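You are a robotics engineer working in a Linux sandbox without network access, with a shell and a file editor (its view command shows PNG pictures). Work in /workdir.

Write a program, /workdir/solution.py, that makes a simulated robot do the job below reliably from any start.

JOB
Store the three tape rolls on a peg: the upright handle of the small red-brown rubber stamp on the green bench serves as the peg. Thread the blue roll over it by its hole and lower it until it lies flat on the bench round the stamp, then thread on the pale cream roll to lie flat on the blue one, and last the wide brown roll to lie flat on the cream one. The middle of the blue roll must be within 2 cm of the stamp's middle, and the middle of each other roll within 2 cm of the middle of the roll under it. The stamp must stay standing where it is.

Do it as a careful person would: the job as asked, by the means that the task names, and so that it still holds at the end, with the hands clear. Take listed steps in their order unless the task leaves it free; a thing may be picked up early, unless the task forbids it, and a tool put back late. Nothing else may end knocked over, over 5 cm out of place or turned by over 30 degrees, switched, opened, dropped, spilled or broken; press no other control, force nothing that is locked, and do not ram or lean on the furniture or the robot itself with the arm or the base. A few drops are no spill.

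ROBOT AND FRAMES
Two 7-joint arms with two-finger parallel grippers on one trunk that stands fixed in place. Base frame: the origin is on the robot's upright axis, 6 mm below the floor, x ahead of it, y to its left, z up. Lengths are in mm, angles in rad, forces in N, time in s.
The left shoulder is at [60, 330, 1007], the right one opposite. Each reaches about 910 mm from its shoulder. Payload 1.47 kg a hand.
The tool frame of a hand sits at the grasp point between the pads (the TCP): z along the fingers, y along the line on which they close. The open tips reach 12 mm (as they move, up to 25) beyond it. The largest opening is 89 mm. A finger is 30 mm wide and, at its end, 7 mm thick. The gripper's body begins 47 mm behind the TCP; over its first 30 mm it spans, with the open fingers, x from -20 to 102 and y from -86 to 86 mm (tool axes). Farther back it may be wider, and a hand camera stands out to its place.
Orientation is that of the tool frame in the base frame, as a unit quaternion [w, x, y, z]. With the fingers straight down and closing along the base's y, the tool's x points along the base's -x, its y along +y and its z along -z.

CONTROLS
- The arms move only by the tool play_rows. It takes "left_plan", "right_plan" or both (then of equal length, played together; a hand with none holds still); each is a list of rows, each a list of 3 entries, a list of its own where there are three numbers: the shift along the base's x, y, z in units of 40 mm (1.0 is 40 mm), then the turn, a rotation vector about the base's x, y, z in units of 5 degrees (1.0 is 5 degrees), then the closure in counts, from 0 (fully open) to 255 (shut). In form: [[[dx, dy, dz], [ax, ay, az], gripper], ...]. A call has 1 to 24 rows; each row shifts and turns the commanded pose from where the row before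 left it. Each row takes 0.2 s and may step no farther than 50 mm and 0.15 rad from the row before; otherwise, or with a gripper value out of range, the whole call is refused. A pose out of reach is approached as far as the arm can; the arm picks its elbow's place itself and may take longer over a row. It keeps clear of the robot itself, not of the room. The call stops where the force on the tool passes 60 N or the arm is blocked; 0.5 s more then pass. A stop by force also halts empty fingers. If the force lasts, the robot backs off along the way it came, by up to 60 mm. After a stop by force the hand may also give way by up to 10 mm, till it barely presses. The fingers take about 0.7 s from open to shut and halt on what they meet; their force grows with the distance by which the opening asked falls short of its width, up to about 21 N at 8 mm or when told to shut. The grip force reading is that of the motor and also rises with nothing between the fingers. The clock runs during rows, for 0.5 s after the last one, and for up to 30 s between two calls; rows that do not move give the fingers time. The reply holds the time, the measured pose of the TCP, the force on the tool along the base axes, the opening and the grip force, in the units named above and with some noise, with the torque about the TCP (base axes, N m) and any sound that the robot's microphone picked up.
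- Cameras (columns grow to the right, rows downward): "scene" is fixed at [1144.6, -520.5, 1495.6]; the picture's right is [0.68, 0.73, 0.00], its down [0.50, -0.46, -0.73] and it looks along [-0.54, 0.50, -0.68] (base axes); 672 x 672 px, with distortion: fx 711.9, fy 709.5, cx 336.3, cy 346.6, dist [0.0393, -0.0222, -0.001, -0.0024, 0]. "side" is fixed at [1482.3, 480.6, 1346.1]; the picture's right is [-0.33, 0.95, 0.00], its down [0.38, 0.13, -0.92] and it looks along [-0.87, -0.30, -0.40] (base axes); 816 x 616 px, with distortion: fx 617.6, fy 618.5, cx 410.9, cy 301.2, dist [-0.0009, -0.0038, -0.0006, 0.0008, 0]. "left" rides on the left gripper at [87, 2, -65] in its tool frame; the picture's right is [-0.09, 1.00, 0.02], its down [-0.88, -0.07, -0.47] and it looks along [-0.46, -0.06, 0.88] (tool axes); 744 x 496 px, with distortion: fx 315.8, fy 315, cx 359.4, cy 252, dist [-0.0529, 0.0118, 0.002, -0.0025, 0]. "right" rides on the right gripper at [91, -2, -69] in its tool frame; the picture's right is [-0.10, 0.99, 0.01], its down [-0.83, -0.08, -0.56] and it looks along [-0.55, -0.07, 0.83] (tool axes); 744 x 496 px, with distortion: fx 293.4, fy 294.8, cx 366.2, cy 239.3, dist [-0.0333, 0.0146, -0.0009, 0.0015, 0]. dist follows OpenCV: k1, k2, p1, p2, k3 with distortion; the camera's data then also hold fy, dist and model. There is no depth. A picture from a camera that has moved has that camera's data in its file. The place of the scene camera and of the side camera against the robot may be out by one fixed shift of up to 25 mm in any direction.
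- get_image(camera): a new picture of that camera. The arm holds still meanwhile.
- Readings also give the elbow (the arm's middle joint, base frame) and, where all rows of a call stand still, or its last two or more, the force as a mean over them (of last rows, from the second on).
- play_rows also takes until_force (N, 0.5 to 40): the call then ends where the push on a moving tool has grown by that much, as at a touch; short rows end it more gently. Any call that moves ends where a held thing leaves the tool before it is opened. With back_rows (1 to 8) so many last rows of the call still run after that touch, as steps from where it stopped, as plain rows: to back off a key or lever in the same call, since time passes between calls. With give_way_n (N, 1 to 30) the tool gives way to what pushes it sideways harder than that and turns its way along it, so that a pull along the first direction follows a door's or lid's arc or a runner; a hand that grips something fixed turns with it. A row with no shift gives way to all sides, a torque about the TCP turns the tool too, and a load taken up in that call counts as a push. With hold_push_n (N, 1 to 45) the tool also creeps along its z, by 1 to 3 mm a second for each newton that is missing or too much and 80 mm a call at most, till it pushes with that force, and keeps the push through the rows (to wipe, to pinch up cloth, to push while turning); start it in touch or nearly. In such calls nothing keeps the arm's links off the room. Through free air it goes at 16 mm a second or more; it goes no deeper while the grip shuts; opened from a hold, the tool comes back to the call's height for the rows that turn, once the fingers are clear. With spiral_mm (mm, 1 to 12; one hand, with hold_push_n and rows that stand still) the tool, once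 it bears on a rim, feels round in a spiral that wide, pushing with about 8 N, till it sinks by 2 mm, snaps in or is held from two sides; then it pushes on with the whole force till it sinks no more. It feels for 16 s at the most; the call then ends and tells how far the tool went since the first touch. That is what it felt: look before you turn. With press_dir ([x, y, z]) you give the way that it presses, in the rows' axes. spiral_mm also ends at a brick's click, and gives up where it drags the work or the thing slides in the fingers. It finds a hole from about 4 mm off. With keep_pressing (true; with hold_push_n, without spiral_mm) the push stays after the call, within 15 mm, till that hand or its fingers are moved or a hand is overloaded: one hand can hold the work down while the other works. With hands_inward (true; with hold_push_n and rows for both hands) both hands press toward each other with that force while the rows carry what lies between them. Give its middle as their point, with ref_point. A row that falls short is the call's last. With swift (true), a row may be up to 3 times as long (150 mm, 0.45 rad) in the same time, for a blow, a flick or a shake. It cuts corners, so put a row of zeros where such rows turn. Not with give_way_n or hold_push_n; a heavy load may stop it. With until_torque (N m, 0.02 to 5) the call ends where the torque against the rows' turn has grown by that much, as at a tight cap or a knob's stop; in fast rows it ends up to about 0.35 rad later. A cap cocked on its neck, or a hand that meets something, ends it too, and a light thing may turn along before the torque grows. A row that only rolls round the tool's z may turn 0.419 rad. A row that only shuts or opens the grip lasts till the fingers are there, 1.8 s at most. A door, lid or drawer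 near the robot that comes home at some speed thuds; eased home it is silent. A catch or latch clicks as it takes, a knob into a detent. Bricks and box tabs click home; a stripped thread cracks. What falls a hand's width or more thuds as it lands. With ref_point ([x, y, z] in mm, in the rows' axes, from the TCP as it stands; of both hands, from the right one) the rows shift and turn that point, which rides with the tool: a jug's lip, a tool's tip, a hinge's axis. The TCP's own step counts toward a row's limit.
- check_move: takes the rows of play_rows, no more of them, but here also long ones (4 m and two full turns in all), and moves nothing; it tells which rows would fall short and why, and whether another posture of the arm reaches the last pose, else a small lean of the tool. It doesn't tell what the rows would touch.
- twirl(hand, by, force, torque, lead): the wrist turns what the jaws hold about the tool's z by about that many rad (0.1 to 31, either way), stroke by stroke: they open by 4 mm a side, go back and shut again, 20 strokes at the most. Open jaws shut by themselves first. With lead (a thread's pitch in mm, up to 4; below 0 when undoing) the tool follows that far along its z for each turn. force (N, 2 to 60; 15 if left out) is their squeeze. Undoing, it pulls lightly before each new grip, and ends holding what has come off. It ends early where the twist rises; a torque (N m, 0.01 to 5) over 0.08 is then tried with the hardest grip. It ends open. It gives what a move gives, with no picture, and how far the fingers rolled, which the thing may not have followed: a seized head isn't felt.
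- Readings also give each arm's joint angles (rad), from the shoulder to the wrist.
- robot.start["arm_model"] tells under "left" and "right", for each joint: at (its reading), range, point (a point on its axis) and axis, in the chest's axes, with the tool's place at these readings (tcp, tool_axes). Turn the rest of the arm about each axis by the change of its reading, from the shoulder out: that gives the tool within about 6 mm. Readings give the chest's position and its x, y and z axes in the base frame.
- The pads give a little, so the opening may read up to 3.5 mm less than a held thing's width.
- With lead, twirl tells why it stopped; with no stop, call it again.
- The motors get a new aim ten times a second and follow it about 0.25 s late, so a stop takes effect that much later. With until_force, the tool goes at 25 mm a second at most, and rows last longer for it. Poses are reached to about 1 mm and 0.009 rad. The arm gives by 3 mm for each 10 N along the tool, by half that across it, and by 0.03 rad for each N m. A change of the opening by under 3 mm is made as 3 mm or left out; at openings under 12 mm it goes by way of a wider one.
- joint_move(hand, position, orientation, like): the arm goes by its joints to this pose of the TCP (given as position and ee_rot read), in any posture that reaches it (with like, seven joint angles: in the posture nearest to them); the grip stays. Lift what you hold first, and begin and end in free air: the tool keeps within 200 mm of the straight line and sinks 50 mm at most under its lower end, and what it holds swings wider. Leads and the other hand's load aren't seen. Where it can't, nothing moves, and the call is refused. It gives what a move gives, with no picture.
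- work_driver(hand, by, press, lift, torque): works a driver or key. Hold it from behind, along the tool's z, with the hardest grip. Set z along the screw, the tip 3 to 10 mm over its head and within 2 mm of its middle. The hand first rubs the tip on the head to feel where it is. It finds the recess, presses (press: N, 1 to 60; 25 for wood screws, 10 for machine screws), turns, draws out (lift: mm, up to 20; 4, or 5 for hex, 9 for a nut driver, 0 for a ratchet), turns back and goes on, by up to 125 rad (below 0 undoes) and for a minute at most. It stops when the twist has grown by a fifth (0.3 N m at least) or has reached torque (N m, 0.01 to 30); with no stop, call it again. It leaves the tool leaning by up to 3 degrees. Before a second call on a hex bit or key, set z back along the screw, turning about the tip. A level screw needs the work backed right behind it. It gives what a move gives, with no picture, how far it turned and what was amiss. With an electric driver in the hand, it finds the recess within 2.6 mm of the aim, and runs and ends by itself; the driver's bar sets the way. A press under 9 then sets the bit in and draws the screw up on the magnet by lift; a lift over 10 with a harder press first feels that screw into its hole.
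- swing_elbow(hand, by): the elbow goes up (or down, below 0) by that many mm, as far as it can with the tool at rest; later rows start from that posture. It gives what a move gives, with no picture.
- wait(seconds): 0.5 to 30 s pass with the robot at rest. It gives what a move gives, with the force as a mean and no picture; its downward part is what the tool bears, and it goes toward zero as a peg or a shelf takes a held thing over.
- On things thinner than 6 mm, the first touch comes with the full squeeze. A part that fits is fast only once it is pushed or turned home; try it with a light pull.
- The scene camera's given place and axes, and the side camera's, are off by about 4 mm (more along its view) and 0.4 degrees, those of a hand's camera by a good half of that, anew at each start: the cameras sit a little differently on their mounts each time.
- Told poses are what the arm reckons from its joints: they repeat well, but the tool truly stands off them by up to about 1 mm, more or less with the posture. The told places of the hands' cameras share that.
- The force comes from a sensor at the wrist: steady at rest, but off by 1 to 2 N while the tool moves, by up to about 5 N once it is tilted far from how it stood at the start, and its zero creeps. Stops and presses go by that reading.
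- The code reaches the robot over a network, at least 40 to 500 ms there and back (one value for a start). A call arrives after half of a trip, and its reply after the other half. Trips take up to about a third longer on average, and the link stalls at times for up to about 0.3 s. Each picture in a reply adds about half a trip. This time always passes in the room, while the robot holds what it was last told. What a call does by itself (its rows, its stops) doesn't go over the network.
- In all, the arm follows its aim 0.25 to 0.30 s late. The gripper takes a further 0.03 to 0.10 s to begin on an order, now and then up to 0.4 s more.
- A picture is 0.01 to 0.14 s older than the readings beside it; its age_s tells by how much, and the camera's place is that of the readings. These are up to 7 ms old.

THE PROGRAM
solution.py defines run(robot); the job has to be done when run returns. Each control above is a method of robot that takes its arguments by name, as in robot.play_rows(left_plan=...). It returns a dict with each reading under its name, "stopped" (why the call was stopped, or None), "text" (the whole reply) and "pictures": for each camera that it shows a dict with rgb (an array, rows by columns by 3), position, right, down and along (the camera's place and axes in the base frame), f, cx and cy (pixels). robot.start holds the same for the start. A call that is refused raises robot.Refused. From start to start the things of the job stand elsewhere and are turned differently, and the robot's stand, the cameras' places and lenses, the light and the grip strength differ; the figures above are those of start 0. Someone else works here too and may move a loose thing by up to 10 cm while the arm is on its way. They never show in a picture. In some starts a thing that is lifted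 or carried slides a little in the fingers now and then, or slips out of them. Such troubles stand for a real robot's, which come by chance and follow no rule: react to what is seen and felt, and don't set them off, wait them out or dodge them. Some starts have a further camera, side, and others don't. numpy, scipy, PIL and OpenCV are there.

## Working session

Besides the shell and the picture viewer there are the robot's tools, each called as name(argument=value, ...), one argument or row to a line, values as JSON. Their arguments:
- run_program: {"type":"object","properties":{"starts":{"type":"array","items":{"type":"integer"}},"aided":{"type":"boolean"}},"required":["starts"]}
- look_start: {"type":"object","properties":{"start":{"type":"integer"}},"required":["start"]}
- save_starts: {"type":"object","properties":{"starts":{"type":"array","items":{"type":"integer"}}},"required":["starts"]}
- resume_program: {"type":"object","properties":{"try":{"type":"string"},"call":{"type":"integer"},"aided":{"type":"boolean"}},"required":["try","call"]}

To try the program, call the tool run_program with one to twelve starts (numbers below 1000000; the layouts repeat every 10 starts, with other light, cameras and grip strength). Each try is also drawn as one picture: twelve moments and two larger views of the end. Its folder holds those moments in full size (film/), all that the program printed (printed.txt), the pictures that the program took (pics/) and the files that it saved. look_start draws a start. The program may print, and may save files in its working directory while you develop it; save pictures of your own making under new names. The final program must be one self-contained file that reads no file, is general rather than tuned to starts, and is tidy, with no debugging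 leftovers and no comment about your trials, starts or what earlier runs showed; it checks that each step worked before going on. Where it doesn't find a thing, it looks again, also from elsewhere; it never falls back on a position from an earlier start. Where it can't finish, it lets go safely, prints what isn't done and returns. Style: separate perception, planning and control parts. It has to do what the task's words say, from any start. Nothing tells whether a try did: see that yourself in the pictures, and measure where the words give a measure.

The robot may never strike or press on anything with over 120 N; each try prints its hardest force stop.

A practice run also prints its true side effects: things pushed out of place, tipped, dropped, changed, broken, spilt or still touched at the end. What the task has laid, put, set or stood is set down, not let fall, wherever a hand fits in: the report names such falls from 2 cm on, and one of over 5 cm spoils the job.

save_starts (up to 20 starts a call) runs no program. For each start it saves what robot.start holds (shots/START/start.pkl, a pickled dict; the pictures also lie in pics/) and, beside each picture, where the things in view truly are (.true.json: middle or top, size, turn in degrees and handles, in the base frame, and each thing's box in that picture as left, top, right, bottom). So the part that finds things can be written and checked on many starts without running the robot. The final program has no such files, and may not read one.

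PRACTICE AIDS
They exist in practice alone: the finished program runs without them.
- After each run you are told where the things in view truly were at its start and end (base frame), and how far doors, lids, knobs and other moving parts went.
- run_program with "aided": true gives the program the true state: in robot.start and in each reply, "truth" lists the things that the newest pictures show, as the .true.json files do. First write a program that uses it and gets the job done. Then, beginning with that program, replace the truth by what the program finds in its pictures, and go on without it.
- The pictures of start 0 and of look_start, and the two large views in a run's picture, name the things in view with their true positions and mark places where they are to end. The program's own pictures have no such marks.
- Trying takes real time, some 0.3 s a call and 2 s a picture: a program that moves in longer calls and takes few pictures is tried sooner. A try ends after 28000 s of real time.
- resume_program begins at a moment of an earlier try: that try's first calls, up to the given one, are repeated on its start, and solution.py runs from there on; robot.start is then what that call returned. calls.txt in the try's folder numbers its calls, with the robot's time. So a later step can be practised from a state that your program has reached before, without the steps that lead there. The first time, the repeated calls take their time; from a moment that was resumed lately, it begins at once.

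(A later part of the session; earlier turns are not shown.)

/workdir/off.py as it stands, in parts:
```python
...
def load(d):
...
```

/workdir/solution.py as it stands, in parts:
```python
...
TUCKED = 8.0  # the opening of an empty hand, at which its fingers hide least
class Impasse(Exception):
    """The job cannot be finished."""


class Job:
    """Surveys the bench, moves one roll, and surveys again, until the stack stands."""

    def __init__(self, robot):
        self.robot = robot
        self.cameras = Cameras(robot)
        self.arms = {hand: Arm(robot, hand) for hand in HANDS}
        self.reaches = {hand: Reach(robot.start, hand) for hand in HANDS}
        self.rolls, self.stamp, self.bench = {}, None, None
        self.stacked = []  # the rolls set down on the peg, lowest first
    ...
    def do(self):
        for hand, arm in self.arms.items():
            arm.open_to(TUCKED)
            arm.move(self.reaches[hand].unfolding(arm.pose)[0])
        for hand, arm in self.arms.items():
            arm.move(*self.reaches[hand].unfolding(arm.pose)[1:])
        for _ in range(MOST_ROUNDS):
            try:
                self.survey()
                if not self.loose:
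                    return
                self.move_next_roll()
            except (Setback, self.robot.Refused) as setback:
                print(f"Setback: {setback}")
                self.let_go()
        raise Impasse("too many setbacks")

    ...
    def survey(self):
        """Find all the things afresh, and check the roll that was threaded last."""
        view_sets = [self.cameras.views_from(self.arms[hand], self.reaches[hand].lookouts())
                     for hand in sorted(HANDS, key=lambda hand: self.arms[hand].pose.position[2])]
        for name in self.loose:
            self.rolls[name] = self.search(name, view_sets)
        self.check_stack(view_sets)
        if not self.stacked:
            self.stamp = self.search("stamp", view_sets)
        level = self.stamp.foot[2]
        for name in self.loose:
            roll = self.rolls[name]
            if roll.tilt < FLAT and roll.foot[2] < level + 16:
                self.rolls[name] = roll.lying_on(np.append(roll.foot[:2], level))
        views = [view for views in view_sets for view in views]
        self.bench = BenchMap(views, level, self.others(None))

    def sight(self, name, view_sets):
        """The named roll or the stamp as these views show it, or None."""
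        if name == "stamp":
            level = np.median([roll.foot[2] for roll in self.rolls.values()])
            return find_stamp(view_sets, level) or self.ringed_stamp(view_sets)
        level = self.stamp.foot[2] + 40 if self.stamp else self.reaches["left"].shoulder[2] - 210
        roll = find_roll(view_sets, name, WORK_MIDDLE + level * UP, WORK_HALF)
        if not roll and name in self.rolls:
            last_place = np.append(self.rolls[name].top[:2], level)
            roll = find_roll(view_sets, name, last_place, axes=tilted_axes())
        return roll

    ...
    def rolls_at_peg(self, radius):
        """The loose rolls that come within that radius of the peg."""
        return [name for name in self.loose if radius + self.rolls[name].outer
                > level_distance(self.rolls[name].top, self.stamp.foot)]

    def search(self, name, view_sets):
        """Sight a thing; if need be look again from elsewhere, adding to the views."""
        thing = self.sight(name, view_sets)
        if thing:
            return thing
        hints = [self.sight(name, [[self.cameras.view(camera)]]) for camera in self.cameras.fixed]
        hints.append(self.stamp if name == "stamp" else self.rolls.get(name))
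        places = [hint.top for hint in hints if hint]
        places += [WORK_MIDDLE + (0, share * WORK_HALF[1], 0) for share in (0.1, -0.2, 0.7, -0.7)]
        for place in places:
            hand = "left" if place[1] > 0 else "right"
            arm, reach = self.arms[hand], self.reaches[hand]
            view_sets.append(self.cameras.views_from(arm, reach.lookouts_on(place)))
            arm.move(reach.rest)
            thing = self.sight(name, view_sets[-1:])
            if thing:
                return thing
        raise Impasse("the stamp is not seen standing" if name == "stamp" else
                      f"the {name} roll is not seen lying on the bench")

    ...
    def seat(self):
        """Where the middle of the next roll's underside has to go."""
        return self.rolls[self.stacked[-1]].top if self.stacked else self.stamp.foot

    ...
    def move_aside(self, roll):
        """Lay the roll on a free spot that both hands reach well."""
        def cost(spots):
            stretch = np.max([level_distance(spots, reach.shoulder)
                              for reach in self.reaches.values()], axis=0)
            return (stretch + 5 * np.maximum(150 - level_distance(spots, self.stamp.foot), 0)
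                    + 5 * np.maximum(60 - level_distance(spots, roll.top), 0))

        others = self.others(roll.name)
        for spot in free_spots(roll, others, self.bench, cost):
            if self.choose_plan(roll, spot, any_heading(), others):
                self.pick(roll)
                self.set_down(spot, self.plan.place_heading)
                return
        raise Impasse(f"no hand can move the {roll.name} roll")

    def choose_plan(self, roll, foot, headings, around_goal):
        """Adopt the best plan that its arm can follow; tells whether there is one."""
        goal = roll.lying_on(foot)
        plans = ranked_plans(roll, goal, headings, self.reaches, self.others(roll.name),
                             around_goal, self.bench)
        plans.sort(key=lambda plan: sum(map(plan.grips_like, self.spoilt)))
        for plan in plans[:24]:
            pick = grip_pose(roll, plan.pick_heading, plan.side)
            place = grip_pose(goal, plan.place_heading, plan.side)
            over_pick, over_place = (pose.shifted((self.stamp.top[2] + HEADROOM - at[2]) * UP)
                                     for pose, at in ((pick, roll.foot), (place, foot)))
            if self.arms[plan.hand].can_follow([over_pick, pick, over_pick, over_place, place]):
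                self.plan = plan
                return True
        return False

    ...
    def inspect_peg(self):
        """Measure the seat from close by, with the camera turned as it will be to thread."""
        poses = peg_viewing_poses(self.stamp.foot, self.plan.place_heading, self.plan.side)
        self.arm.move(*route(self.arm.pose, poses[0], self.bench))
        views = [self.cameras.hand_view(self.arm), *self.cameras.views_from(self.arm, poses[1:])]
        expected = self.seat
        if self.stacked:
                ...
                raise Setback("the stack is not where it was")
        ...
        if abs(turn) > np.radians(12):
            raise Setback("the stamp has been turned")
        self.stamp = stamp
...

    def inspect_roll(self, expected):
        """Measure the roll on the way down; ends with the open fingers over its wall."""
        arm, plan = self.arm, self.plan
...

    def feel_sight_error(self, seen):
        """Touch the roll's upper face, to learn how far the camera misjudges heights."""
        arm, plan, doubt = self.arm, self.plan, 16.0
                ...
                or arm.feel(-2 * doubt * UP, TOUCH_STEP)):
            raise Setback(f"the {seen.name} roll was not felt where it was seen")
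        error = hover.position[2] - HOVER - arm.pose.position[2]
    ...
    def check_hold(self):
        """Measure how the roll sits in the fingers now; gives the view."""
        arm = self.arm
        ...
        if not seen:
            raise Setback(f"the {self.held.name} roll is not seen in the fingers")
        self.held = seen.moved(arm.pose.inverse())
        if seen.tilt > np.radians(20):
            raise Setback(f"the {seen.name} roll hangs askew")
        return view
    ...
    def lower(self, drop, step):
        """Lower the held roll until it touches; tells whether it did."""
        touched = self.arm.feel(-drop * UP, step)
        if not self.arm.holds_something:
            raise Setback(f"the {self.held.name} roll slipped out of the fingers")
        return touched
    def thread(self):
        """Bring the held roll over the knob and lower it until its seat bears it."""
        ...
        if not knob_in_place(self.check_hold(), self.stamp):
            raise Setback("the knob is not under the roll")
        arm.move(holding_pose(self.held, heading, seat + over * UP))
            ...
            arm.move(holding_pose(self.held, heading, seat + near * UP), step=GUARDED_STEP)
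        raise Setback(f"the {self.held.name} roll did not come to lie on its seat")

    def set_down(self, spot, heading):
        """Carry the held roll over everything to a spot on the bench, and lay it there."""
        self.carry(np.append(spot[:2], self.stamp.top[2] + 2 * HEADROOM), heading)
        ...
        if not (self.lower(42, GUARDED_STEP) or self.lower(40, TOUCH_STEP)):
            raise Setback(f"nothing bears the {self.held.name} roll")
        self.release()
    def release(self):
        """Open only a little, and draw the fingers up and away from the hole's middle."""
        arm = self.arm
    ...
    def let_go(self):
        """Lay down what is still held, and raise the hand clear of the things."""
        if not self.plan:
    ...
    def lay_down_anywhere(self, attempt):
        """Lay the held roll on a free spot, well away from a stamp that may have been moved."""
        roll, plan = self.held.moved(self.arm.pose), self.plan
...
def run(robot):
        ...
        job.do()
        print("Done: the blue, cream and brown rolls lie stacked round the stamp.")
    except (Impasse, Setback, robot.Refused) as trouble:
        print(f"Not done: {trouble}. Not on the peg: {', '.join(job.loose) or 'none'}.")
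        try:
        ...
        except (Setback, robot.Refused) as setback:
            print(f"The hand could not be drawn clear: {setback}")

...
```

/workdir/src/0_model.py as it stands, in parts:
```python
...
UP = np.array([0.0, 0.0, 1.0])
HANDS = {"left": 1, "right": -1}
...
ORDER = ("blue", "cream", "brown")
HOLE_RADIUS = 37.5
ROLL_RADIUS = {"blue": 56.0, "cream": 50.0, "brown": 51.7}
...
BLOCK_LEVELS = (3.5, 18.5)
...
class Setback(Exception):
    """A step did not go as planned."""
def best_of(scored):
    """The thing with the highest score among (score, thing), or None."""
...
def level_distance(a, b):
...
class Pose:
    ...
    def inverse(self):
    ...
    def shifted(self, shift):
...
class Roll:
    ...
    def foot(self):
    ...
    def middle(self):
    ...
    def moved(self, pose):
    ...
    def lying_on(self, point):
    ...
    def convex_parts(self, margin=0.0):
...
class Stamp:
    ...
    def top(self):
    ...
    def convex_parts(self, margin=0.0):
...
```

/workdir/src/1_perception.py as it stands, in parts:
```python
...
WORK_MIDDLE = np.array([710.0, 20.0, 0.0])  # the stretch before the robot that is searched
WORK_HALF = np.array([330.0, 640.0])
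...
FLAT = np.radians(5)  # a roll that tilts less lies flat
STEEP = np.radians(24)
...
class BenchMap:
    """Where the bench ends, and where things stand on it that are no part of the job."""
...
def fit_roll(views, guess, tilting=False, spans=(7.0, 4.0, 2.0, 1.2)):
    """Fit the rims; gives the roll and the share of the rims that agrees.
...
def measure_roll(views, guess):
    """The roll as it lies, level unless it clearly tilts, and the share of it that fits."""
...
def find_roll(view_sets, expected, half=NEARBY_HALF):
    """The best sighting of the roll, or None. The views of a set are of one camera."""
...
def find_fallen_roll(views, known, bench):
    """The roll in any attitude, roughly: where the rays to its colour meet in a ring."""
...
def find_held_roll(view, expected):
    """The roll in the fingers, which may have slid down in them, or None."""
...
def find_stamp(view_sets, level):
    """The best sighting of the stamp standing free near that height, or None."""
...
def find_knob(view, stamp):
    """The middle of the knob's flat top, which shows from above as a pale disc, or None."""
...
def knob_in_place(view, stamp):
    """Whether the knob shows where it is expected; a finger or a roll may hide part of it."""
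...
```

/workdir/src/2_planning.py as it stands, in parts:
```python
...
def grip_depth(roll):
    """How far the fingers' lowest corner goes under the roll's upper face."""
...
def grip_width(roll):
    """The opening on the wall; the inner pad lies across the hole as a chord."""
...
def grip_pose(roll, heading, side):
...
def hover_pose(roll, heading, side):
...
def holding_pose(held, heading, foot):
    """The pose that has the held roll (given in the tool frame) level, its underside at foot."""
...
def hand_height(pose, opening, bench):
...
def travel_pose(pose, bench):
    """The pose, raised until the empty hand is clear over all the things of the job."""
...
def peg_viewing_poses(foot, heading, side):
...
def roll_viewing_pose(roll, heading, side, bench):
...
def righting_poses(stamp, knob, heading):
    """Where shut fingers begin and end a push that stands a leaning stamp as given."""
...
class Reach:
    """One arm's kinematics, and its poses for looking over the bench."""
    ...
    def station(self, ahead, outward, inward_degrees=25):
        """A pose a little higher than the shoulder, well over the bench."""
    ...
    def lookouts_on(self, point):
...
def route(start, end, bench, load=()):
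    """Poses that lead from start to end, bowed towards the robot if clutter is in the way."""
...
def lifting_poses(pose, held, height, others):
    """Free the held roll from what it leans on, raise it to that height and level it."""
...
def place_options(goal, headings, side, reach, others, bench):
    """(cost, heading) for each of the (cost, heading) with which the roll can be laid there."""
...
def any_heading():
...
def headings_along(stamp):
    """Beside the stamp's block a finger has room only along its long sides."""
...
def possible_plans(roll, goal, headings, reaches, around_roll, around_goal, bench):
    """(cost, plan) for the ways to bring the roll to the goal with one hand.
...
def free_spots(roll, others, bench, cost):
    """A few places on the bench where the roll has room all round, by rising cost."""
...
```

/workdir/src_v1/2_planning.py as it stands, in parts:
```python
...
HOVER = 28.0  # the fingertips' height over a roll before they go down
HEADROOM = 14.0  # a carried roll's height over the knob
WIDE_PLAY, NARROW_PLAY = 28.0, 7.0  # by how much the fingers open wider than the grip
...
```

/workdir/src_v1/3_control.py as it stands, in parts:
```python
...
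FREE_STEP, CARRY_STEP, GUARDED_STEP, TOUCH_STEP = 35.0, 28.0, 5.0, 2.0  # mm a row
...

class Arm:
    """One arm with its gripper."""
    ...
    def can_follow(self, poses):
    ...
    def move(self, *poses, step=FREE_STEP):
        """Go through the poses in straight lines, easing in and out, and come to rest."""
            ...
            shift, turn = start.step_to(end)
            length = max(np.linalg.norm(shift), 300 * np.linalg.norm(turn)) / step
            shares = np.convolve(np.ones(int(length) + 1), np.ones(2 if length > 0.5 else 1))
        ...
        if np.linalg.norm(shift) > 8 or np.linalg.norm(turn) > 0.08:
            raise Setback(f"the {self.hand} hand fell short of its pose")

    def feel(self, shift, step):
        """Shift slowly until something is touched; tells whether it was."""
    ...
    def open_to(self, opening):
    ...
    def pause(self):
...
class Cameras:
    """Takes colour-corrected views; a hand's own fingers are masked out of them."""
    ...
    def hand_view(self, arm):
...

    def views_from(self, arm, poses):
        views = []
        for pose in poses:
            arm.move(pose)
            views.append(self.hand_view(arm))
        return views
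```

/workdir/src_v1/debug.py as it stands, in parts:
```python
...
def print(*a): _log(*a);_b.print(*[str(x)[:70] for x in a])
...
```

```bash
cd /workdir && python3 - <<'E'
def sub(s,a,b):
    assert s.count(a)==1,(s.count(a),a);return s.replace(a,b)
s=open('src/3_control.py').read()
s=sub(s,"300 * np.linalg.norm(turn)","LEVER * np.linalg.norm(turn)")
s=sub(s,'''    def feel(self''','''    def rest_at(self, pose):
        """Go to the pose in the rest posture, from which later moves keep the elbow up."""
        x, y, z, w = Rotation.from_matrix(pose.axes).as_quat().tolist()
        try:
            self.reading = self.robot.joint_move(
                hand=self.hand, position=pose.position.tolist(), orientation=[w, x, y, z],
                like=list(REST_POSTURE))
        except self.robot.Refused:
            self.move(pose)
        if self.reading["stopped"]:
            raise Setback(self.reading["stopped"])

    def feel(self''')
s=sub(s,'''    def views_from(self, arm, poses):
        views = []
        for pose in poses:
            arm.move(pose)
            views.append(self.hand_view(arm))
        return views
''','''    def view_from(self, arm, *poses):
        """The view at the end of the poses, or from as near there as the arm gets."""
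        with suppress(OutOfReach):
            arm.move(*poses)
        return self.hand_view(arm)
''')
s=sub(s,'raise Setback(f"the {self.hand} hand fell short','raise OutOfReach(f"the {self.hand} hand fell short')
s=sub(s,'''class Arm:''','''class OutOfReach(Setback):
    """A move ended short of its pose without meeting anything."""


class Arm:''')
open('src/3_control.py','w').write(s)
E
cat > src/4_job.py <<'E'
# ======================================================================================
# The job
# ======================================================================================

MOST_ROUNDS = 30
CENTRED = 9.0  # a stacked roll's middle is within this of the knob


class Impasse(Exception):
    """The job cannot be finished."""


class Job:
    """Surveys the bench, moves one roll, and surveys again, until the stack stands."""

    def __init__(self, robot):
        self.robot = robot
        self.cameras = Cameras(robot)
        self.arms = {hand: Arm(robot, hand) for hand in HANDS}
        self.reaches = {hand: Reach(robot.start, hand) for hand in HANDS}
        self.rolls, self.stamp, self.bench = {}, None, None
        self.stacked = []  # the rolls set down on the peg, lowest first
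        self.plan = None  # the plan under way
        self.tried = []  # the plans taken up since a roll was last moved
        self.held = None  # the roll in the fingers, in the tool frame

    @property
    def arm(self):
        return self.arms[self.plan.hand]

    @property
    def loose(self):
        return ORDER[len(self.stacked):]

    @property
    def loose_rolls(self):
        return [self.rolls[name] for name in self.loose if name in self.rolls]

    @property
    def seat(self):
        """Where the middle of the next roll's underside has to go."""
        return self.stamp.foot + sum(self.rolls[name].height for name in self.stacked) * UP

    def others(self, name):
        return [self.stamp] + [roll for roll in self.rolls.values() if roll.name != name]

    def rolls_at_peg(self, radius):
        """The loose rolls that come within that radius of the peg."""
        return [roll for roll in self.loose_rolls
                if level_distance(roll.middle, self.stamp.foot) < radius + roll.outer]

    def do(self):
        for hand, arm in self.arms.items():
            arm.open_to(TUCKED)
            arm.move(Pose(self.reaches[hand].station(400, -30).position, arm.pose.axes))
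        for hand, arm in self.arms.items():
            arm.rest_at(self.reaches[hand].rest)
        for _ in range(MOST_ROUNDS):
            try:
                self.let_go()
                self.survey()
                if not self.loose:
                    return
                self.move_next_roll()
            except (Setback, self.robot.Refused) as setback:
                print(f"Setback: {setback}")
        raise Impasse("too many setbacks")

    # ---- Looking round ---------------------------------------------------------------

    def survey(self):
        """Find all the things afresh, and check the roll that was threaded last."""
        view_sets = []
        for hand in sorted(HANDS, key=lambda hand: self.arms[hand].pose.position[2]):
            arm, reach = self.arms[hand], self.reaches[hand]
            view = self.cameras.view_from(arm, reach.lookout)
            arm.rest_at(reach.rest)
            view_sets.append([view, self.cameras.hand_view(arm)])
        for name in self.loose:
            roll = (self.search if name == self.loose[0] else self.sight)(name, view_sets)
            if roll:
                self.rolls[name] = roll
        self.check_stack(view_sets)
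        if not self.stacked:
            self.stamp = self.search("stamp", view_sets)
        for roll, level in product(self.loose_rolls, (self.stamp.foot[2], self.seat[2])):
            if abs(roll.lowest - level) < 12:
                self.rolls[roll.name] = replace(roll, top=roll.top + (level - roll.lowest) * UP)
        self.bench = BenchMap(sum(view_sets, []), self.stamp.foot[2], self.others(None))

    def sight(self, name, view_sets):
        """The named roll or the stamp as these views show it, or None."""
        views = sum(view_sets, [])
        if name == "stamp":
            level = min(roll.lowest for roll in self.rolls.values())
            return find_stamp(view_sets, level) or self.hidden_stamp()
        level = self.stamp.foot[2] + 40 if self.stamp else self.reaches["left"].shoulder[2] - 210
        known = self.rolls.get(name, Roll(name, None, HOLE_RADIUS, ROLL_RADIUS[name]))
        roll = find_roll(view_sets, replace(known, top=WORK_MIDDLE + level * UP, axis=UP),
                         WORK_HALF)
        if self.bench and len(views) > 2 and not (roll and roll.tilt < STEEP):
            return find_fallen_roll(views, known, self.bench) or roll
        return roll

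    def hidden_stamp(self):
        """The stamp as last seen, if a fallen roll is in the way of seeing it now."""
        return self.stamp if self.stamp and self.rolls_at_peg(30) else None

    def search(self, name, view_sets):
        """Sight a thing; if need be look again from elsewhere, adding to the views."""
        thing = self.sight(name, view_sets)
        if thing:
            return thing
        hints = [self.sight(name, [[self.cameras.view(camera)]]) for camera in self.cameras.fixed]
        hints.append(self.stamp if name == "stamp" else self.rolls.get(name))
        places = [hint.top for hint in hints if hint]
        places += [WORK_MIDDLE + (0, share * WORK_HALF[1], 0) for share in (0.1, -0.2, 0.7, -0.7)]
        for place in places:
            hand = "left" if place[1] > 0 else "right"
            arm, reach = self.arms[hand], self.reaches[hand]
            view_sets.append([self.cameras.view_from(arm, pose)
                              for pose in reach.lookouts_on(place)])
            arm.rest_at(reach.rest)
            thing = self.sight(name, view_sets)
            if thing:
                return thing
        raise Impasse("the stamp is not seen standing" if name == "stamp" else
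                      f"the {name} roll is not seen on the bench")

    def check_stack(self, view_sets):
        """Count the top roll as loose again unless it still lies flat round the peg."""
        while self.stacked and not self.rolls_at_peg(self.rolls[self.stacked[-1]].outer):
            laid = self.rolls[self.stacked[-1]]
            seen = self.search(laid.name, view_sets)
            shift = (seen.top - laid.top) * (1, 1, 0)
            if seen.tilt < 2 * FLAT and np.linalg.norm(shift) < 16:
                return
            stamp = replace(self.stamp, foot=self.stamp.foot + shift)
            if np.linalg.norm(shift) > laid.inner and any(
                    knob_in_place(view, stamp) for view in sum(view_sets, [])):
                self.shift_stack(shift)
                return
            self.rolls[self.stacked.pop()] = seen

    def shift_stack(self, shift):
        self.stamp = replace(self.stamp, foot=self.stamp.foot + shift)
        for name in self.stacked:
            self.rolls[name] = replace(self.rolls[name], top=self.rolls[name].top + shift)

    # ---- Choosing a move -------------------------------------------------------------

    def move_next_roll(self):
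        """Thread the next roll, or else move whichever roll stands in the way of that."""
        roll, *waiting = self.loose_rolls
        round_peg = roll.tilt < STEEP and level_distance(roll.middle, self.seat) < roll.inner - 3
        in_the_way = [other for other in self.rolls_at_peg(roll.outer + 8) if other is not roll]
        if not round_peg:
            in_the_way += self.rolls_at_peg(42 if self.stacked else 12)
        if in_the_way:
            self.move_aside(max(in_the_way, key=lambda other: other.top[2]))
            return
        headings = any_heading() if self.stacked else headings_along(self.stamp)
        if not self.choose_plan(roll, self.seat, headings, waiting):
            self.move_aside(roll)
            return
        if round_peg or self.stacked:
            self.inspect_stack(roll if round_peg else self.rolls[self.stacked[-1]])
        else:
            self.inspect_stamp()
        self.pick(roll.name)
        if not round_peg:
            self.pass_knob()
        self.seat_roll()
        if not self.loose:
            self.inspect_stack(self.rolls[roll.name])

    def move_aside(self, roll):
        """Lay the roll on a free spot that both hands reach well."""
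        def cost(spots):
            stretch = np.max([level_distance(spots, reach.shoulder)
                              for reach in self.reaches.values()], axis=0)
            return (stretch + 5 * np.maximum(150 - level_distance(spots, self.stamp.foot), 0)
                    + 5 * np.maximum(60 - level_distance(spots, roll.top), 0)
                    + 2 * level_distance(spots, roll.top))

        others = self.others(roll.name)
        for spot in free_spots(roll, others, self.bench, cost):
            if self.choose_plan(roll, spot, any_heading(), others):
                self.pick(roll.name)
                self.set_down(spot, self.plan.place_heading)
                return
        raise Impasse(f"no hand can move the {roll.name} roll")

    def choose_plan(self, roll, foot, headings, around_goal):
        """Adopt the best plan that its arm can follow; tells whether there is one."""
        faces = [roll, roll.flipped] if roll.tilt > np.radians(75) else [roll]
        goal = roll.lying_on(foot)
        options = [(cost, plan, face) for face in faces for cost, plan in possible_plans(
            face, goal, headings, self.reaches, self.others(roll.name), around_goal, self.bench)]
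        refused = []
        for _ in range(min(len(options), 12)):
            plan, face = best_of((-cost - sum(map(plan.likeness, self.tried + 3 * refused)),
                                  (plan, face)) for cost, plan, face in options)
            if self.arms[plan.hand].can_follow(self.key_poses(plan, face, goal)):
                self.plan, self.rolls[roll.name] = plan, face
                self.tried.append(plan)
                return True
            refused.append(plan)
        return False

    def key_poses(self, plan, roll, goal):
        pick = grip_pose(roll, plan.pick_heading, plan.side)
        place = grip_pose(goal, plan.place_heading, plan.side)
        height = self.stamp.top[2] + HEADROOM
        return [roll_viewing_pose(roll, plan.pick_heading, plan.side, self.bench), pick,
                pick.shifted((height - roll.lowest) * UP),
                place.shifted((height - goal.lowest) * UP), place]

    # ---- Looking closely -------------------------------------------------------------

    def view_at(self, pose):
        return self.cameras.view_from(self.arm, *route(self.arm.pose, pose, self.bench))

    def peg_views(self):
        """Two close views of the peg, with the camera turned as it will be to thread."""
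        poses = peg_viewing_poses(self.stamp.foot, self.plan.place_heading, self.plan.side)
        return [self.view_at(pose) for pose in poses]

    def inspect_stamp(self):
        stamp = find_stamp([self.peg_views()], self.stamp.foot[2])
        if not stamp or level_distance(stamp.foot, self.stamp.foot) > 25:
            raise Setback("the stamp is not seen where it was")
        turn = (stamp.yaw - self.stamp.yaw + np.pi / 2) % np.pi - np.pi / 2
        self.stamp = stamp
        if abs(turn) > np.radians(12):
            raise Setback("the stamp has been turned")
        self.plan = replace(self.plan, place_heading=self.plan.place_heading + turn)

    def inspect_stack(self, top_roll):
        """Measure the seat by the knob and by the uppermost roll round it."""
        views = self.peg_views()
        is_stacked = top_roll.name in self.stacked
        seen = find_roll([views], top_roll)
        if not seen or level_distance(seen.top, top_roll.top) > 25:
            raise Setback(f"the {top_roll.name} roll is not seen where it was")
        self.shift_stack(((seen.top[2] if is_stacked else seen.lowest) - self.seat[2]) * UP)
        knob = find_knob(views[-1], self.stamp)
        if knob is None:
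            raise Setback("the knob is not seen")
        apart = level_distance(knob, seen.top) > CENTRED
        knob_strayed = level_distance(knob, self.seat) > level_distance(seen.top, self.seat)
        if apart and knob_strayed and seen.tilt < FLAT:
            self.right_stamp(knob)
            raise Setback("the stamp was leaning")
        if is_stacked and (apart or seen.tilt > FLAT):
            self.stacked.pop()
            raise Setback(f"the {seen.name} roll does not lie true")
        self.shift_stack(knob - self.stamp.top)

    def right_stamp(self, knob):
        """Ease a stamp that has jammed aslant in the lowest roll back upright."""
        start, end = righting_poses(self.stamp, knob, self.plan.place_heading)
        self.arm.open_to(2.0)
        self.arm.move(travel_pose(start, self.bench))
        self.arm.feel(start.position - self.arm.pose.position, GUARDED_STEP)
        self.arm.feel(end.position - start.position, TOUCH_STEP)
        self.arm.move(start, step=GUARDED_STEP)

    def inspect_roll(self, expected):
        """Measure the roll on the way down; ends with the open fingers over its wall."""
        arm, plan = self.arm, self.plan
        far = self.view_at(roll_viewing_pose(expected, plan.pick_heading, plan.side, self.bench))
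        roll = find_roll([[far]], expected)
        if not roll or level_distance(roll.top, expected.top) > 18 + 12 * np.sin(roll.tilt):
            raise Setback(f"the {expected.name} roll is not seen where it was")
        hover = hover_pose(roll, plan.pick_heading, plan.side)
        arm.open_to(grip_width(roll) + plan.play)
        near = self.cameras.view_from(arm, travel_pose(hover, self.bench), hover)
        seen, share = measure_roll([far, near], roll)
        if share < CLOSE_RIM_SHARE:
            raise Setback(f"the {roll.name} roll is not seen where it was")
        return seen

    def feel_sight_error(self, seen):
        """Touch the roll's upper face, to learn how far the camera misjudges heights."""
        arm, plan, doubt = self.arm, self.plan, 16.0
        hover = hover_pose(seen, plan.pick_heading, plan.side)
        arm.move(hover)
        arm.open_to(2.0)
        if not (arm.feel((doubt - HOVER) * UP, GUARDED_STEP)
                or arm.feel(-2 * doubt * UP, TOUCH_STEP)):
            raise Setback(f"the {seen.name} roll was not felt where it was seen")
        error = hover.position[2] - HOVER - arm.pose.position[2]
        arm.move(hover)
        arm.open_to(grip_width(seen) + plan.play)
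        again, share = fit_roll([self.cameras.hand_view(arm)], seen)
        if abs(error) > doubt or share < CLOSE_RIM_SHARE or level_distance(again.top, seen.top) > 4:
            raise Setback(f"the {seen.name} roll is not seen where it was")
        arm.sight_error = error * UP @ hover.axes

    def check_hold(self):
        """Measure how the roll sits in the fingers now; gives the view."""
        arm = self.arm
        view = self.cameras.hand_view(arm)
        seen = arm.holds_something and find_held_roll(view, self.held.moved(arm.pose))
        if not seen:
            raise Setback(f"the {self.held.name} roll is not seen in the fingers")
        self.held = seen.moved(arm.pose.inverse())
        if seen.tilt > STEEP:
            raise Setback(f"the {seen.name} roll hangs askew")
        return view

    # ---- Moving a roll ---------------------------------------------------------------

    def pick(self, name):
        arm, plan = self.arm, self.plan
        seen = self.inspect_roll(self.rolls[name])
        if arm.sight_error is None and seen.tilt < FLAT:
            self.feel_sight_error(seen)
        error = np.zeros(3) if arm.sight_error is None else arm.sight_error
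        roll = replace(seen, top=seen.top - arm.pose.axes @ error)
        grip = grip_pose(roll, plan.pick_heading, plan.side)
        arm.move(grip.shifted((grip_depth(roll) + 14) * roll.axis))
        arm.feel(grip.position - arm.pose.position, GUARDED_STEP)
        if np.linalg.norm(grip.position - arm.pose.position) < 6:
            arm.open_to(0)
            if abs(arm.opening - grip_width(roll)) < 7:
                self.held = seen.moved(grip.inverse())
                return
            arm.open_to(max(arm.opening, grip_width(roll)) + NARROW_PLAY)
        arm.move(hover_pose(roll, plan.pick_heading, plan.side), step=SLOW_STEP)
        raise Setback(f"the fingers missed the wall of the {name} roll")

    def carry(self, foot, heading):
        """Lift the held roll to the height of foot, see how it hangs, and bring it there."""
        arm = self.arm
        arm.move(*lifting_poses(arm.pose, self.held, foot[2], self.others(self.held.name)),
                 step=CARRY_STEP)
        self.check_hold()
        end = holding_pose(self.held, heading, foot)
        arm.move(*route(arm.pose, end, self.bench, self.held.convex_parts()), step=CARRY_STEP)

    def lower(self, drop, step):
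        """Lower the held roll until it touches; tells whether it did."""
        touched = self.arm.feel(-drop * UP, step)
        if not self.arm.holds_something:
            raise Setback(f"the {self.held.name} roll slipped out of the fingers")
        return touched

    @property
    def seat_approach(self):
        """How high over its seat a roll clears the roll under it or the stamp's block."""
        return 14.0 + (0 if self.stacked else BLOCK_LEVELS[1])

    def pass_knob(self):
        """Bring the held roll over the knob and lower it until it is near its seat."""
        heading, over = self.plan.place_heading, self.stamp.top + HEADROOM * UP
        self.carry(over, heading)
        if not knob_in_place(self.check_hold(), self.stamp):
            raise Setback("the knob is not under the roll")
        self.arm.move(holding_pose(self.held, heading, over))
        self.lower(over[2] - self.seat[2] - self.seat_approach, GUARDED_STEP)

    def seat_roll(self):
        """Centre the held roll round the peg, lower it until its seat bears it, and let go."""
        arm, seat, approach = self.arm, self.seat, self.seat_approach
        if self.held.moved(arm.pose).lowest < seat[2] + approach - 5:
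            self.carry(seat + approach * UP, self.plan.place_heading)
        for _ in range(3):
            self.check_hold()
            if self.held.moved(arm.pose).lowest > seat[2] + approach + 10:
                break
            start = holding_pose(self.held, self.plan.place_heading, seat + approach * UP)
            arm.move(start)
            touched = self.lower(approach + 10, TOUCH_STEP)
            roll = self.held.moved(arm.pose)
            if touched and roll.foot[2] < seat[2] + 7:
                self.rolls[roll.name] = roll.lying_on(seat)
                self.stacked.append(roll.name)
                self.release()
                return
            arm.move(start, step=SLOW_STEP)
        raise Setback(f"the {self.held.name} roll did not come to lie on its seat")

    def set_down(self, spot, heading):
        """Carry the held roll over everything to a spot on the bench, and lay it there."""
        self.carry(np.append(spot[:2], self.stamp.top[2] + HEADROOM), heading)
        self.arm.move(holding_pose(self.held, heading, spot + 60 * UP), step=CARRY_STEP)
        if not (self.lower(42, GUARDED_STEP) or self.lower(40, TOUCH_STEP)):
            raise Setback(f"nothing bears the {self.held.name} roll")
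        self.release()

    def release(self):
        """Open only a little, and draw the fingers up and away from the hole's middle."""
        arm = self.arm
        self.held = None
        self.tried.clear()
        arm.open_to(arm.opening + 5.5)
        away = self.plan.side * arm.pose.axes[:, 1]
        arm.move(arm.pose.shifted(25 * UP + 2 * away), step=SLOW_STEP)
        arm.move(arm.pose.shifted(92 * UP + 15 * away))
        arm.open_to(TUCKED)

    # ---- After a setback -------------------------------------------------------------

    def let_go(self):
        """Lay down what is still held, and raise the hand clear of the things."""
        if not self.plan:
            return
        arm = self.arm
        for attempt in range(3):
            if self.still_holding():
                try:
                    self.lay_down_anywhere(attempt)
                except (Setback, self.robot.Refused) as setback:
                    print(f"Setback: {setback}")
        if self.still_holding():
            arm.feel(-150 * UP, GUARDED_STEP)
            self.release()
        if hand_height(arm.pose, TUCKED, self.bench) < TRAVEL_HEIGHT - 10:
            arm.move(travel_pose(arm.pose, self.bench), step=2 * SLOW_STEP)
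        if abs(arm.opening - TUCKED) > 4:
            arm.open_to(TUCKED)

    def still_holding(self):
        if self.held:
            self.arm.pause()
            if not self.arm.holds_something:
                self.held = None
                self.tried.clear()
        return self.held is not None

    def lay_down_anywhere(self, attempt):
        """Lay the held roll on a free spot, well away from a stamp that may have been moved."""
        roll, plan = self.rolls[self.held.name], self.plan
        others = self.others(roll.name)

        def cost(spots):
            return (level_distance(spots, roll.top)
                    + 20 * np.maximum(215 - level_distance(spots, self.stamp.foot), 0))

        for spot in free_spots(roll, others, self.bench, cost)[attempt:]:
            options = place_options(roll.lying_on(spot), any_heading(), plan.side,
                                    self.reaches[plan.hand], others, self.bench)
            for _, heading in sorted(options)[:1]:
                self.set_down(spot, heading)
                return
        self.set_down(np.append(roll.foot[:2], self.bench.level), plan.pick_heading)


def run(robot):
    job = Job(robot)
    try:
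        job.do()
        print("Done: the blue, cream and brown rolls lie stacked round the stamp.")
    except (Impasse, Setback, robot.Refused) as trouble:
        print(f"Not done: {trouble}. Not on the peg: {', '.join(job.loose) or 'none'}.")
        try:
            job.let_go()
        except (Setback, robot.Refused) as setback:
            print(f"The hand could not be drawn clear: {setback}")
E
sed -i 's/^FREE_STEP, CARRY_STEP, GUARDED_STEP, TOUCH_STEP = .*/FREE_STEP, CARRY_STEP, SLOW_STEP, GUARDED_STEP, TOUCH_STEP = 35.0, 28.0, 8.0, 5.0, 2.0  # mm a row/' src/3_control.py
sed -i "s/^RIM_SHARE = 0.6.*/RIM_SHARE, CLOSE_RIM_SHARE = 0.6, 0.45  # these shares of a roll's rims must fit/" src/1_perception.py
sed -i "s/_wrap(Job,'inspect_peg',\(.*\)/_wrap(Job,'inspect_stamp',\1\n_wrap(Job,'inspect_stack',\1/" src/debug.py
sh build.sh src/debug.py
```

```text
(no output)
```

run_program(
  starts=[11,12,1,3],
  aided=true,
)

```text
start 11: the program ran to its end; ended at 174 s after 127 calls; force stops 0; side effects: none; picture: runs/010_start11/film.png
truly, at the start (base frame, mm): masking tape middle [585.0, 138.0, 780.0], turned 24.0 degrees; bench back top [645.0, 200.0, 768.0], turned 91.0 degrees; clear tape roll middle [718.0, -182.0, 780.0], turned 9.0 degrees; brown tape roll middle [631.0, 385.0, 792.0], turned -4.0 degrees; rubber stamp middle [707.0, 35.0, 807.0], turned 91.0 degrees
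truly, at the end (base frame, mm): masking tape middle [707.0, 34.0, 780.0], turned 14.0 degrees; bench back top [645.0, 200.0, 768.0], turned 91.0 degrees; clear tape roll middle [707.0, 37.0, 805.0], turned 9.0 degrees; brown tape roll middle [707.0, 37.0, 841.0], turned -33.0 degrees; rubber stamp middle [707.0, 35.0, 807.0], turned 91.0 degrees
truly, parts that move: kitchen scale tare button slides from 0 (shut) to 2 (open) mm: -0 at the start, -0 to -0 on the way, -0 at the end
Done: the blue, cream and brown rolls lie stacked round the stamp.

start 12: the program ran to its end; ended at 307 s after 207 calls; force stops 0; side effects: none; picture: runs/010_start12/film.png
truly, at the start (base frame, mm): masking tape middle [817.0, 20.0, 773.0], turned -89.0 degrees; bench back top [729.0, 110.0, 760.0], turned 89.0 degrees; clear tape roll middle [701.0, -273.0, 772.0], turned -20.0 degrees; brown tape roll middle [720.0, 207.0, 784.0], turned 92.0 degrees; rubber stamp middle [754.0, -98.0, 799.0], turned 89.0 degrees
truly, at the end (base frame, mm): masking tape middle [754.0, -97.0, 773.0], turned -108.0 degrees; bench back top [729.0, 110.0, 760.0], turned 89.0 degrees; clear tape roll middle [753.0, -100.0, 797.0], turned -14.0 degrees; brown tape roll middle [753.0, -94.0, 833.0], turned 75.0 degrees; rubber stamp middle [754.0, -98.0, 799.0], turned 89.0 degrees
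truly, parts that move: kitchen scale tare button slides from 0 (shut) to 2 (open) mm: -0 at the start, -0 to -0 on the way, -0 at the end
Setback: stopped in row 6 (right hand): the held thing left the tool; 
Setback: stopped in row 6 (left hand): the held thing left the tool; t
Setback: stopped in row 5 (left hand): the held thing left the tool; t
Done: the blue, cream and brown rolls lie stacked round the stamp.

start 1: the program ran to its end; ended at 189 s after 127 calls; force stops 0; side effects: none; picture: runs/010_start1/film.png
truly, at the start (base frame, mm): masking tape middle [585.0, 138.0, 780.0], turned 24.0 degrees; bench back top [645.0, 200.0, 768.0], turned 91.0 degrees; clear tape roll middle [718.0, -182.0, 780.0], turned 9.0 degrees; brown tape roll middle [631.0, 385.0, 792.0], turned -4.0 degrees; rubber stamp middle [707.0, 35.0, 807.0], turned 91.0 degrees
truly, at the end (base frame, mm): masking tape middle [707.0, 34.0, 780.0], turned 16.0 degrees; bench back top [645.0, 200.0, 768.0], turned 91.0 degrees; clear tape roll middle [707.0, 37.0, 805.0], turned 10.0 degrees; brown tape roll middle [708.0, 37.0, 841.0], turned -32.0 degrees; rubber stamp middle [707.0, 35.0, 807.0], turned 91.0 degrees
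truly, parts that move: kitchen scale tare button slides from 0 (shut) to 2 (open) mm: -0 at the start, -0 to -0 on the way, -0 at the end
Done: the blue, cream and brown rolls lie stacked round the stamp.

start 3: the program ran to its end; ended at 303 s after 169 calls; force stops 0; side effects: none; picture: runs/010_start3/film.png
truly, at the start (base frame, mm): masking tape middle [613.0, 154.0, 773.0], turned -104.0 degrees; bench back top [677.0, 103.0, 761.0], turned 87.0 degrees; clear tape roll middle [595.0, -242.0, 773.0], turned 54.0 degrees; brown tape roll middle [616.0, 314.0, 785.0], turned -105.0 degrees; rubber stamp middle [680.0, -54.0, 800.0], turned 87.0 degrees
truly, at the end (base frame, mm): masking tape middle [680.0, -55.0, 773.0], turned -117.0 degrees; bench back top [677.0, 103.0, 761.0], turned 87.0 degrees; clear tape roll middle [681.0, -52.0, 798.0], turned 65.0 degrees; brown tape roll middle [681.0, -50.0, 834.0], turned -126.0 degrees; rubber stamp middle [681.0, -53.0, 800.0], turned 87.0 degrees
truly, parts that move: kitchen scale tare button slides from 0 (shut) to 2 (open) mm: -0 at the start, -0 to -0 on the way, -0 at the end
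Setback: the stamp was leaning
Setback: the stamp was leaning
Done: the blue, cream and brown rolls lie stacked round the stamp.
```

```bash
cd /workdir && cat runs/010_start3/out.txt | cut -c1-230; grep -E "check_hold|Setback|choose" runs/010_start12/out.txt | cut -c1-100; python3 - <<'E'
import pickle,numpy as np
for i,e in enumerate(pickle.load(open('/workdir/runs/010_start3/log.pkl','rb'))): 
    if i<6 or 'stack' in e['tag']: print(i,e['tag'],e['hand'],e['pos'].round(),np.round(e['q'],2))
E
head -16 runs/010_start3/calls.txt
```

```text
survey 4 [] stamp[681.3 -53.1 767.7] yaw87.4 s1.01 blue[613.7 155.5 792.9] r37.1/56.6 tilt0.0 cream[ 596.1 -238.7  791.9] r37.3/50.5 tilt0.0 brown[616.6 314.6 816.1] r37.4/52.2 tilt0.0 
   TRUE blue[613.0, 154.0, 773.0]t0 cream[595.0, -242.0, 773.0]t0 brown[616.0, 314.0, 785.0]t0 stamp[680.0, -54.0, 800.0]t0y87.0
choose_plan True left 1 -80 267 28.0 [681.3 -53.1 767.7]
inspect_stamp stamp[681.6 -53.  768.3] yaw87.5 s1.00 [681.6 -53.  768.3]
inspect_roll blue[614.3 155.8 792. ] r37.5/56.0 tilt0.0
pick 59.5 [569.7 153.5 795. ] 21.1 [0.1 0.  6. ]
check_hold blue[616.1 156.4 893.6] r37.5/56.0 tilt0.5 21.1
check_hold blue[680.9 -52.6 893.8] r37.5/56.0 tilt0.1 21.1
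lower 70.5 False [-0.3  0.  33.3]
check_hold blue[681.9 -52.6 826.7] r37.5/56.0 tilt0.2 21.1
lower 77.2 True [ 0.7 -0.3 -0.8]
survey 8 ['blue'] stamp[681.6 -53.  768.3] yaw87.5 s1.00 blue[681.6 -53.  793.3] r37.5/56.0 tilt0.0 cream[ 595.7 -236.5  792.5] r37.1/50.3 tilt0.0 brown[616.5 314.8 816.7] r37.3/52.1 tilt0.0 
   TRUE blue[680.0, -55.0, 773.0]t0 cream[595.0, -242.0, 773.0]t0 brown[616.0, 314.0, 785.0]t0 stamp[680.0, -54.0, 800.0]t0y87.0
choose_plan True right -1 70 80 28.0 [681.6 -53.  793.3]
Setback: the stamp was leaning
survey 12 ['blue'] stamp[681.6 -53.  757. ] yaw87.5 s1.00 blue[681.6 -53.  781.9] r37.5/56.0 tilt0.0 cream[ 596.2 -238.9  793.7] r37.3/50.5 tilt0.0 brown[616.4 314.7 805.2] r37.3/52.0 tilt0.0 
   TRUE blue[680.0, -55.0, 773.0]t0 cream[595.0, -242.0, 773.0]t0 brown[616.0, 314.0, 785.0]t0 stamp[681.0, -53.0, 800.0]t0y87.0
choose_plan True right 1 60 70 28.0 [681.6 -53.  781.9]
Setback: the stamp was leaning
survey 15 ['blue'] stamp[681.6 -53.  757.8] yaw87.5 s1.00 blue[681.6 -53.  782.8] r37.5/56.0 tilt0.0 cream[ 596.6 -240.   782.1] r37.4/50.6 tilt0.0 brown[616.9 314.9 806.2] r37.4/52.2 tilt0.0 
   TRUE blue[680.0, -55.0, 773.0]t0 cream[595.0, -242.0, 773.0]t0 brown[616.0, 314.0, 785.0]t0 stamp[681.0, -53.0, 800.0]t0y87.0
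choose_plan True left 1 -100 -90 28.0 [681.6 -53.  782.8]
inspect_stack stamp[682.6 -50.5 766.1] yaw87.5 s1.00 [682.6 -50.5 791.1]
inspect_roll cream[ 596.7 -241.4  791.3] r37.4/49.7 tilt0.0
pick 205.8 [ 556.4 -228.4  795. ] 15.6 [-0. -0.  6.]
check_hold cream[ 598.  -240.7  890.5] r37.4/49.7 tilt1.6 15.6
check_hold cream[683.8 -51.1 884. ] r37.4/49.7 tilt1.2 12.4
lower 216.8 False [-0.2 -0.9 14.6]
check_hold cream[682.5 -50.3 829.2] r37.4/49.7 tilt0.4 12.4
lower 221.3 True [ 0.9 -0.3  2.3]
survey 19 ['blue', 'cream'] stamp[682.6 -50.5 766.1] yaw87.5 s1.00 blue[682.6 -50.5 791.1] r37.5/56.0 tilt0.0 cream[682.6 -50.5 814.9] r37.4/49.7 tilt0.0 brown[616.6 314.6 814.5] r37.4/52.1 tilt0.0 
   TRUE blue[680.0, -55.0, 773.0]t0 cream[681.0, -52.0, 798.0]t0 brown[616.0, 314.0, 785.0]t0 stamp[681.0, -53.0, 800.0]t0y87.0
choose_plan True left -1 -60 -80 28.0 [682.6 -50.5 814.9]
inspect_stack stamp[682.1 -48.  767.5] yaw87.5 s1.00 [682.1 -48.  816.3]
inspect_roll brown[617.2 315.  814.7] r37.6/51.7 tilt0.0
pick 263.2 [650.4 339.7 813.9] 21.1 [-0. -0.  6.]
check_hold brown[617.7 316.6 915.8] r37.6/51.7 tilt0.8 21.1
check_hold brown[682. -48. 916.] r37.6/51.7 tilt0.2 21.1
lower 274.3 False [-0.1  0.3 13.2]
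check_hold brown[682.1 -47.8 877.8] r37.6/51.7 tilt0.1 21.1
lower 279.2 True [ 0.5 -0.2  0.1]
inspect_stack stamp[682.6 -50.5 767. ] yaw87.5 s1.00 [682.6 -50.5 863.8]
survey 21 ['blue', 'cream', 'brown'] stamp[682.6 -50.5 767. ] yaw87.5 s1.00 blue[682.6 -50.5 791.9] r37.5/56.0 tilt0.0 cream[682.6 -50.5 815.8] r37.4/49.7 tilt0.0 brown[682.6 -50.5 863.8] r37.6/51.7 tilt0.0 
   TRUE blue[680.0, -55.0, 773.0]t0 cream[681.0, -52.0, 798.0]t0 brown[681.0, -50.0, 834.0]t0 stamp[681.0, -53.0, 800.0]t0y87.0
Done: the blue, cream and brown rolls lie stacked round the stamp.
choose_plan True left 1 -70 274 28.0 [ 755.1 -100.6  757.2]
check_hold blue[818.4  19.2 884.6] r37.5/56.1 tilt1.0 20.9
check_hold blue[754.3 -98.6 885.8] r37.5/56.1 tilt0.3 20.9
check_hold blue[754.6 -99.1 816.7] r37.5/56.1 tilt0.7 20.9
choose_plan True right -1 60 70 28.0 [754.5 -98.3 784.4]
Setback: stopped in row 6 (right hand): the held thing left the tool; the commanded pose is now the 
choose_plan True right -1 60 70 28.0 [ 754.  -100.8  781.9]
check_hold cream[ 683.5 -269.   884.4] r37.7/50.4 tilt2.1 16.3
check_hold cream[ 753.9 -101.8  882.5] r37.7/50.4 tilt0.7 16.3
check_hold cream[ 753.8 -101.5  820.1] r37.7/50.4 tilt0.3 16.3
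choose_plan True left 1 -70 -80 28.0 [ 753.5 -101.3  806.4]
Setback: stopped in row 6 (left hand): the held thing left the tool; the commanded pose is now the m
choose_plan True left 1 -70 -80 28.0 [754.  -94.3 809.2]
Setback: stopped in row 5 (left hand): the held thing left the tool; the commanded pose is now the m
choose_plan True left 1 -70 -80 28.0 [754.  -94.8 808.6]
check_hold brown[725.5 197.6 907.5] r37.6/51.9 tilt0.9 19.9
check_hold brown[754.6 -94.3 908.4] r37.6/51.9 tilt1.3 19.9
check_hold brown[755.2 -94.7 870.5] r37.6/51.9 tilt0.6 19.9
0 survey left [ 500.  220. 1046.] [ 0.09 -0.54  0.2   2.65  0.97  0.25 -0.99]
1 survey left [ 500.  381. 1047.] [-0.04 -0.53 -0.2   2.59  0.9   0.53 -1.35]
2 survey right [ 500. -220. 1046.] [ 0.08 -0.54  0.21  2.65  0.97  0.26 -0.99]
3 survey right [ 500. -379. 1047.] [-0.04 -0.53 -0.19  2.59  0.9   0.53 -1.35]
4 inspect_stamp left [616.  57. 917.] [ 0.31  0.49 -0.13  1.72  1.09  1.11 -2.03]
5 inspect_stamp left [686.  56. 917.] [ 0.26  0.73 -0.12  1.35  1.05  1.21 -1.93]
16 inspect_stack right [ 593. -149.  919.] [ 0.28  0.29 -0.23  2.01  1.18  1.02 -2.09]
17 inspect_stack right [ 663. -160.  918.] [ 0.21  0.5  -0.23  1.71  1.15  1.11 -2.02]
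22 inspect_stack right [ 710. -179.  907.] [ 0.18  0.58 -0.2   1.63  1.21  0.99 -1.94]
23 inspect_stack right [ 644. -155.  906.] [ 0.23  0.38 -0.16  1.92  1.26  0.89 -2.01]
28 inspect_stack left [612.  54. 907.] [ 0.32  0.48 -0.13  1.77  1.13  1.05 -2.05]
29 inspect_stack left [682.  56. 908.] [ 0.27  0.69 -0.13  1.43  1.08  1.14 -1.94]
39 inspect_stack left [732.  67. 916.] [ 0.24  0.76 -0.1   1.31  1.09  1.04 -1.81]
40 inspect_stack left [664.  55. 916.] [ 0.28  0.53 -0.07  1.66  1.15  0.92 -1.9 ]
46 inspect_stack left [731.  70. 918.] [ 0.24  0.75 -0.11  1.32  1.09  1.04 -1.8 ]
47 inspect_stack left [664.  58. 917.] [ 0.28  0.53 -0.07  1.67  1.15  0.93 -1.91]
1 2.0 s play_rows
2 4.5 s play_rows
3 6.3 s play_rows
4 8.7 s play_rows
5 11.5 s joint_move
6 14.1 s joint_move
7 16.3 s play_rows
8 16.6 s get_image
9 18.5 s joint_move
10 18.8 s get_image
11 21.2 s play_rows
12 21.5 s get_image
13 23.9 s joint_move
14 24.3 s get_image
15 28.4 s check_move
16 31.8 s play_rows
```

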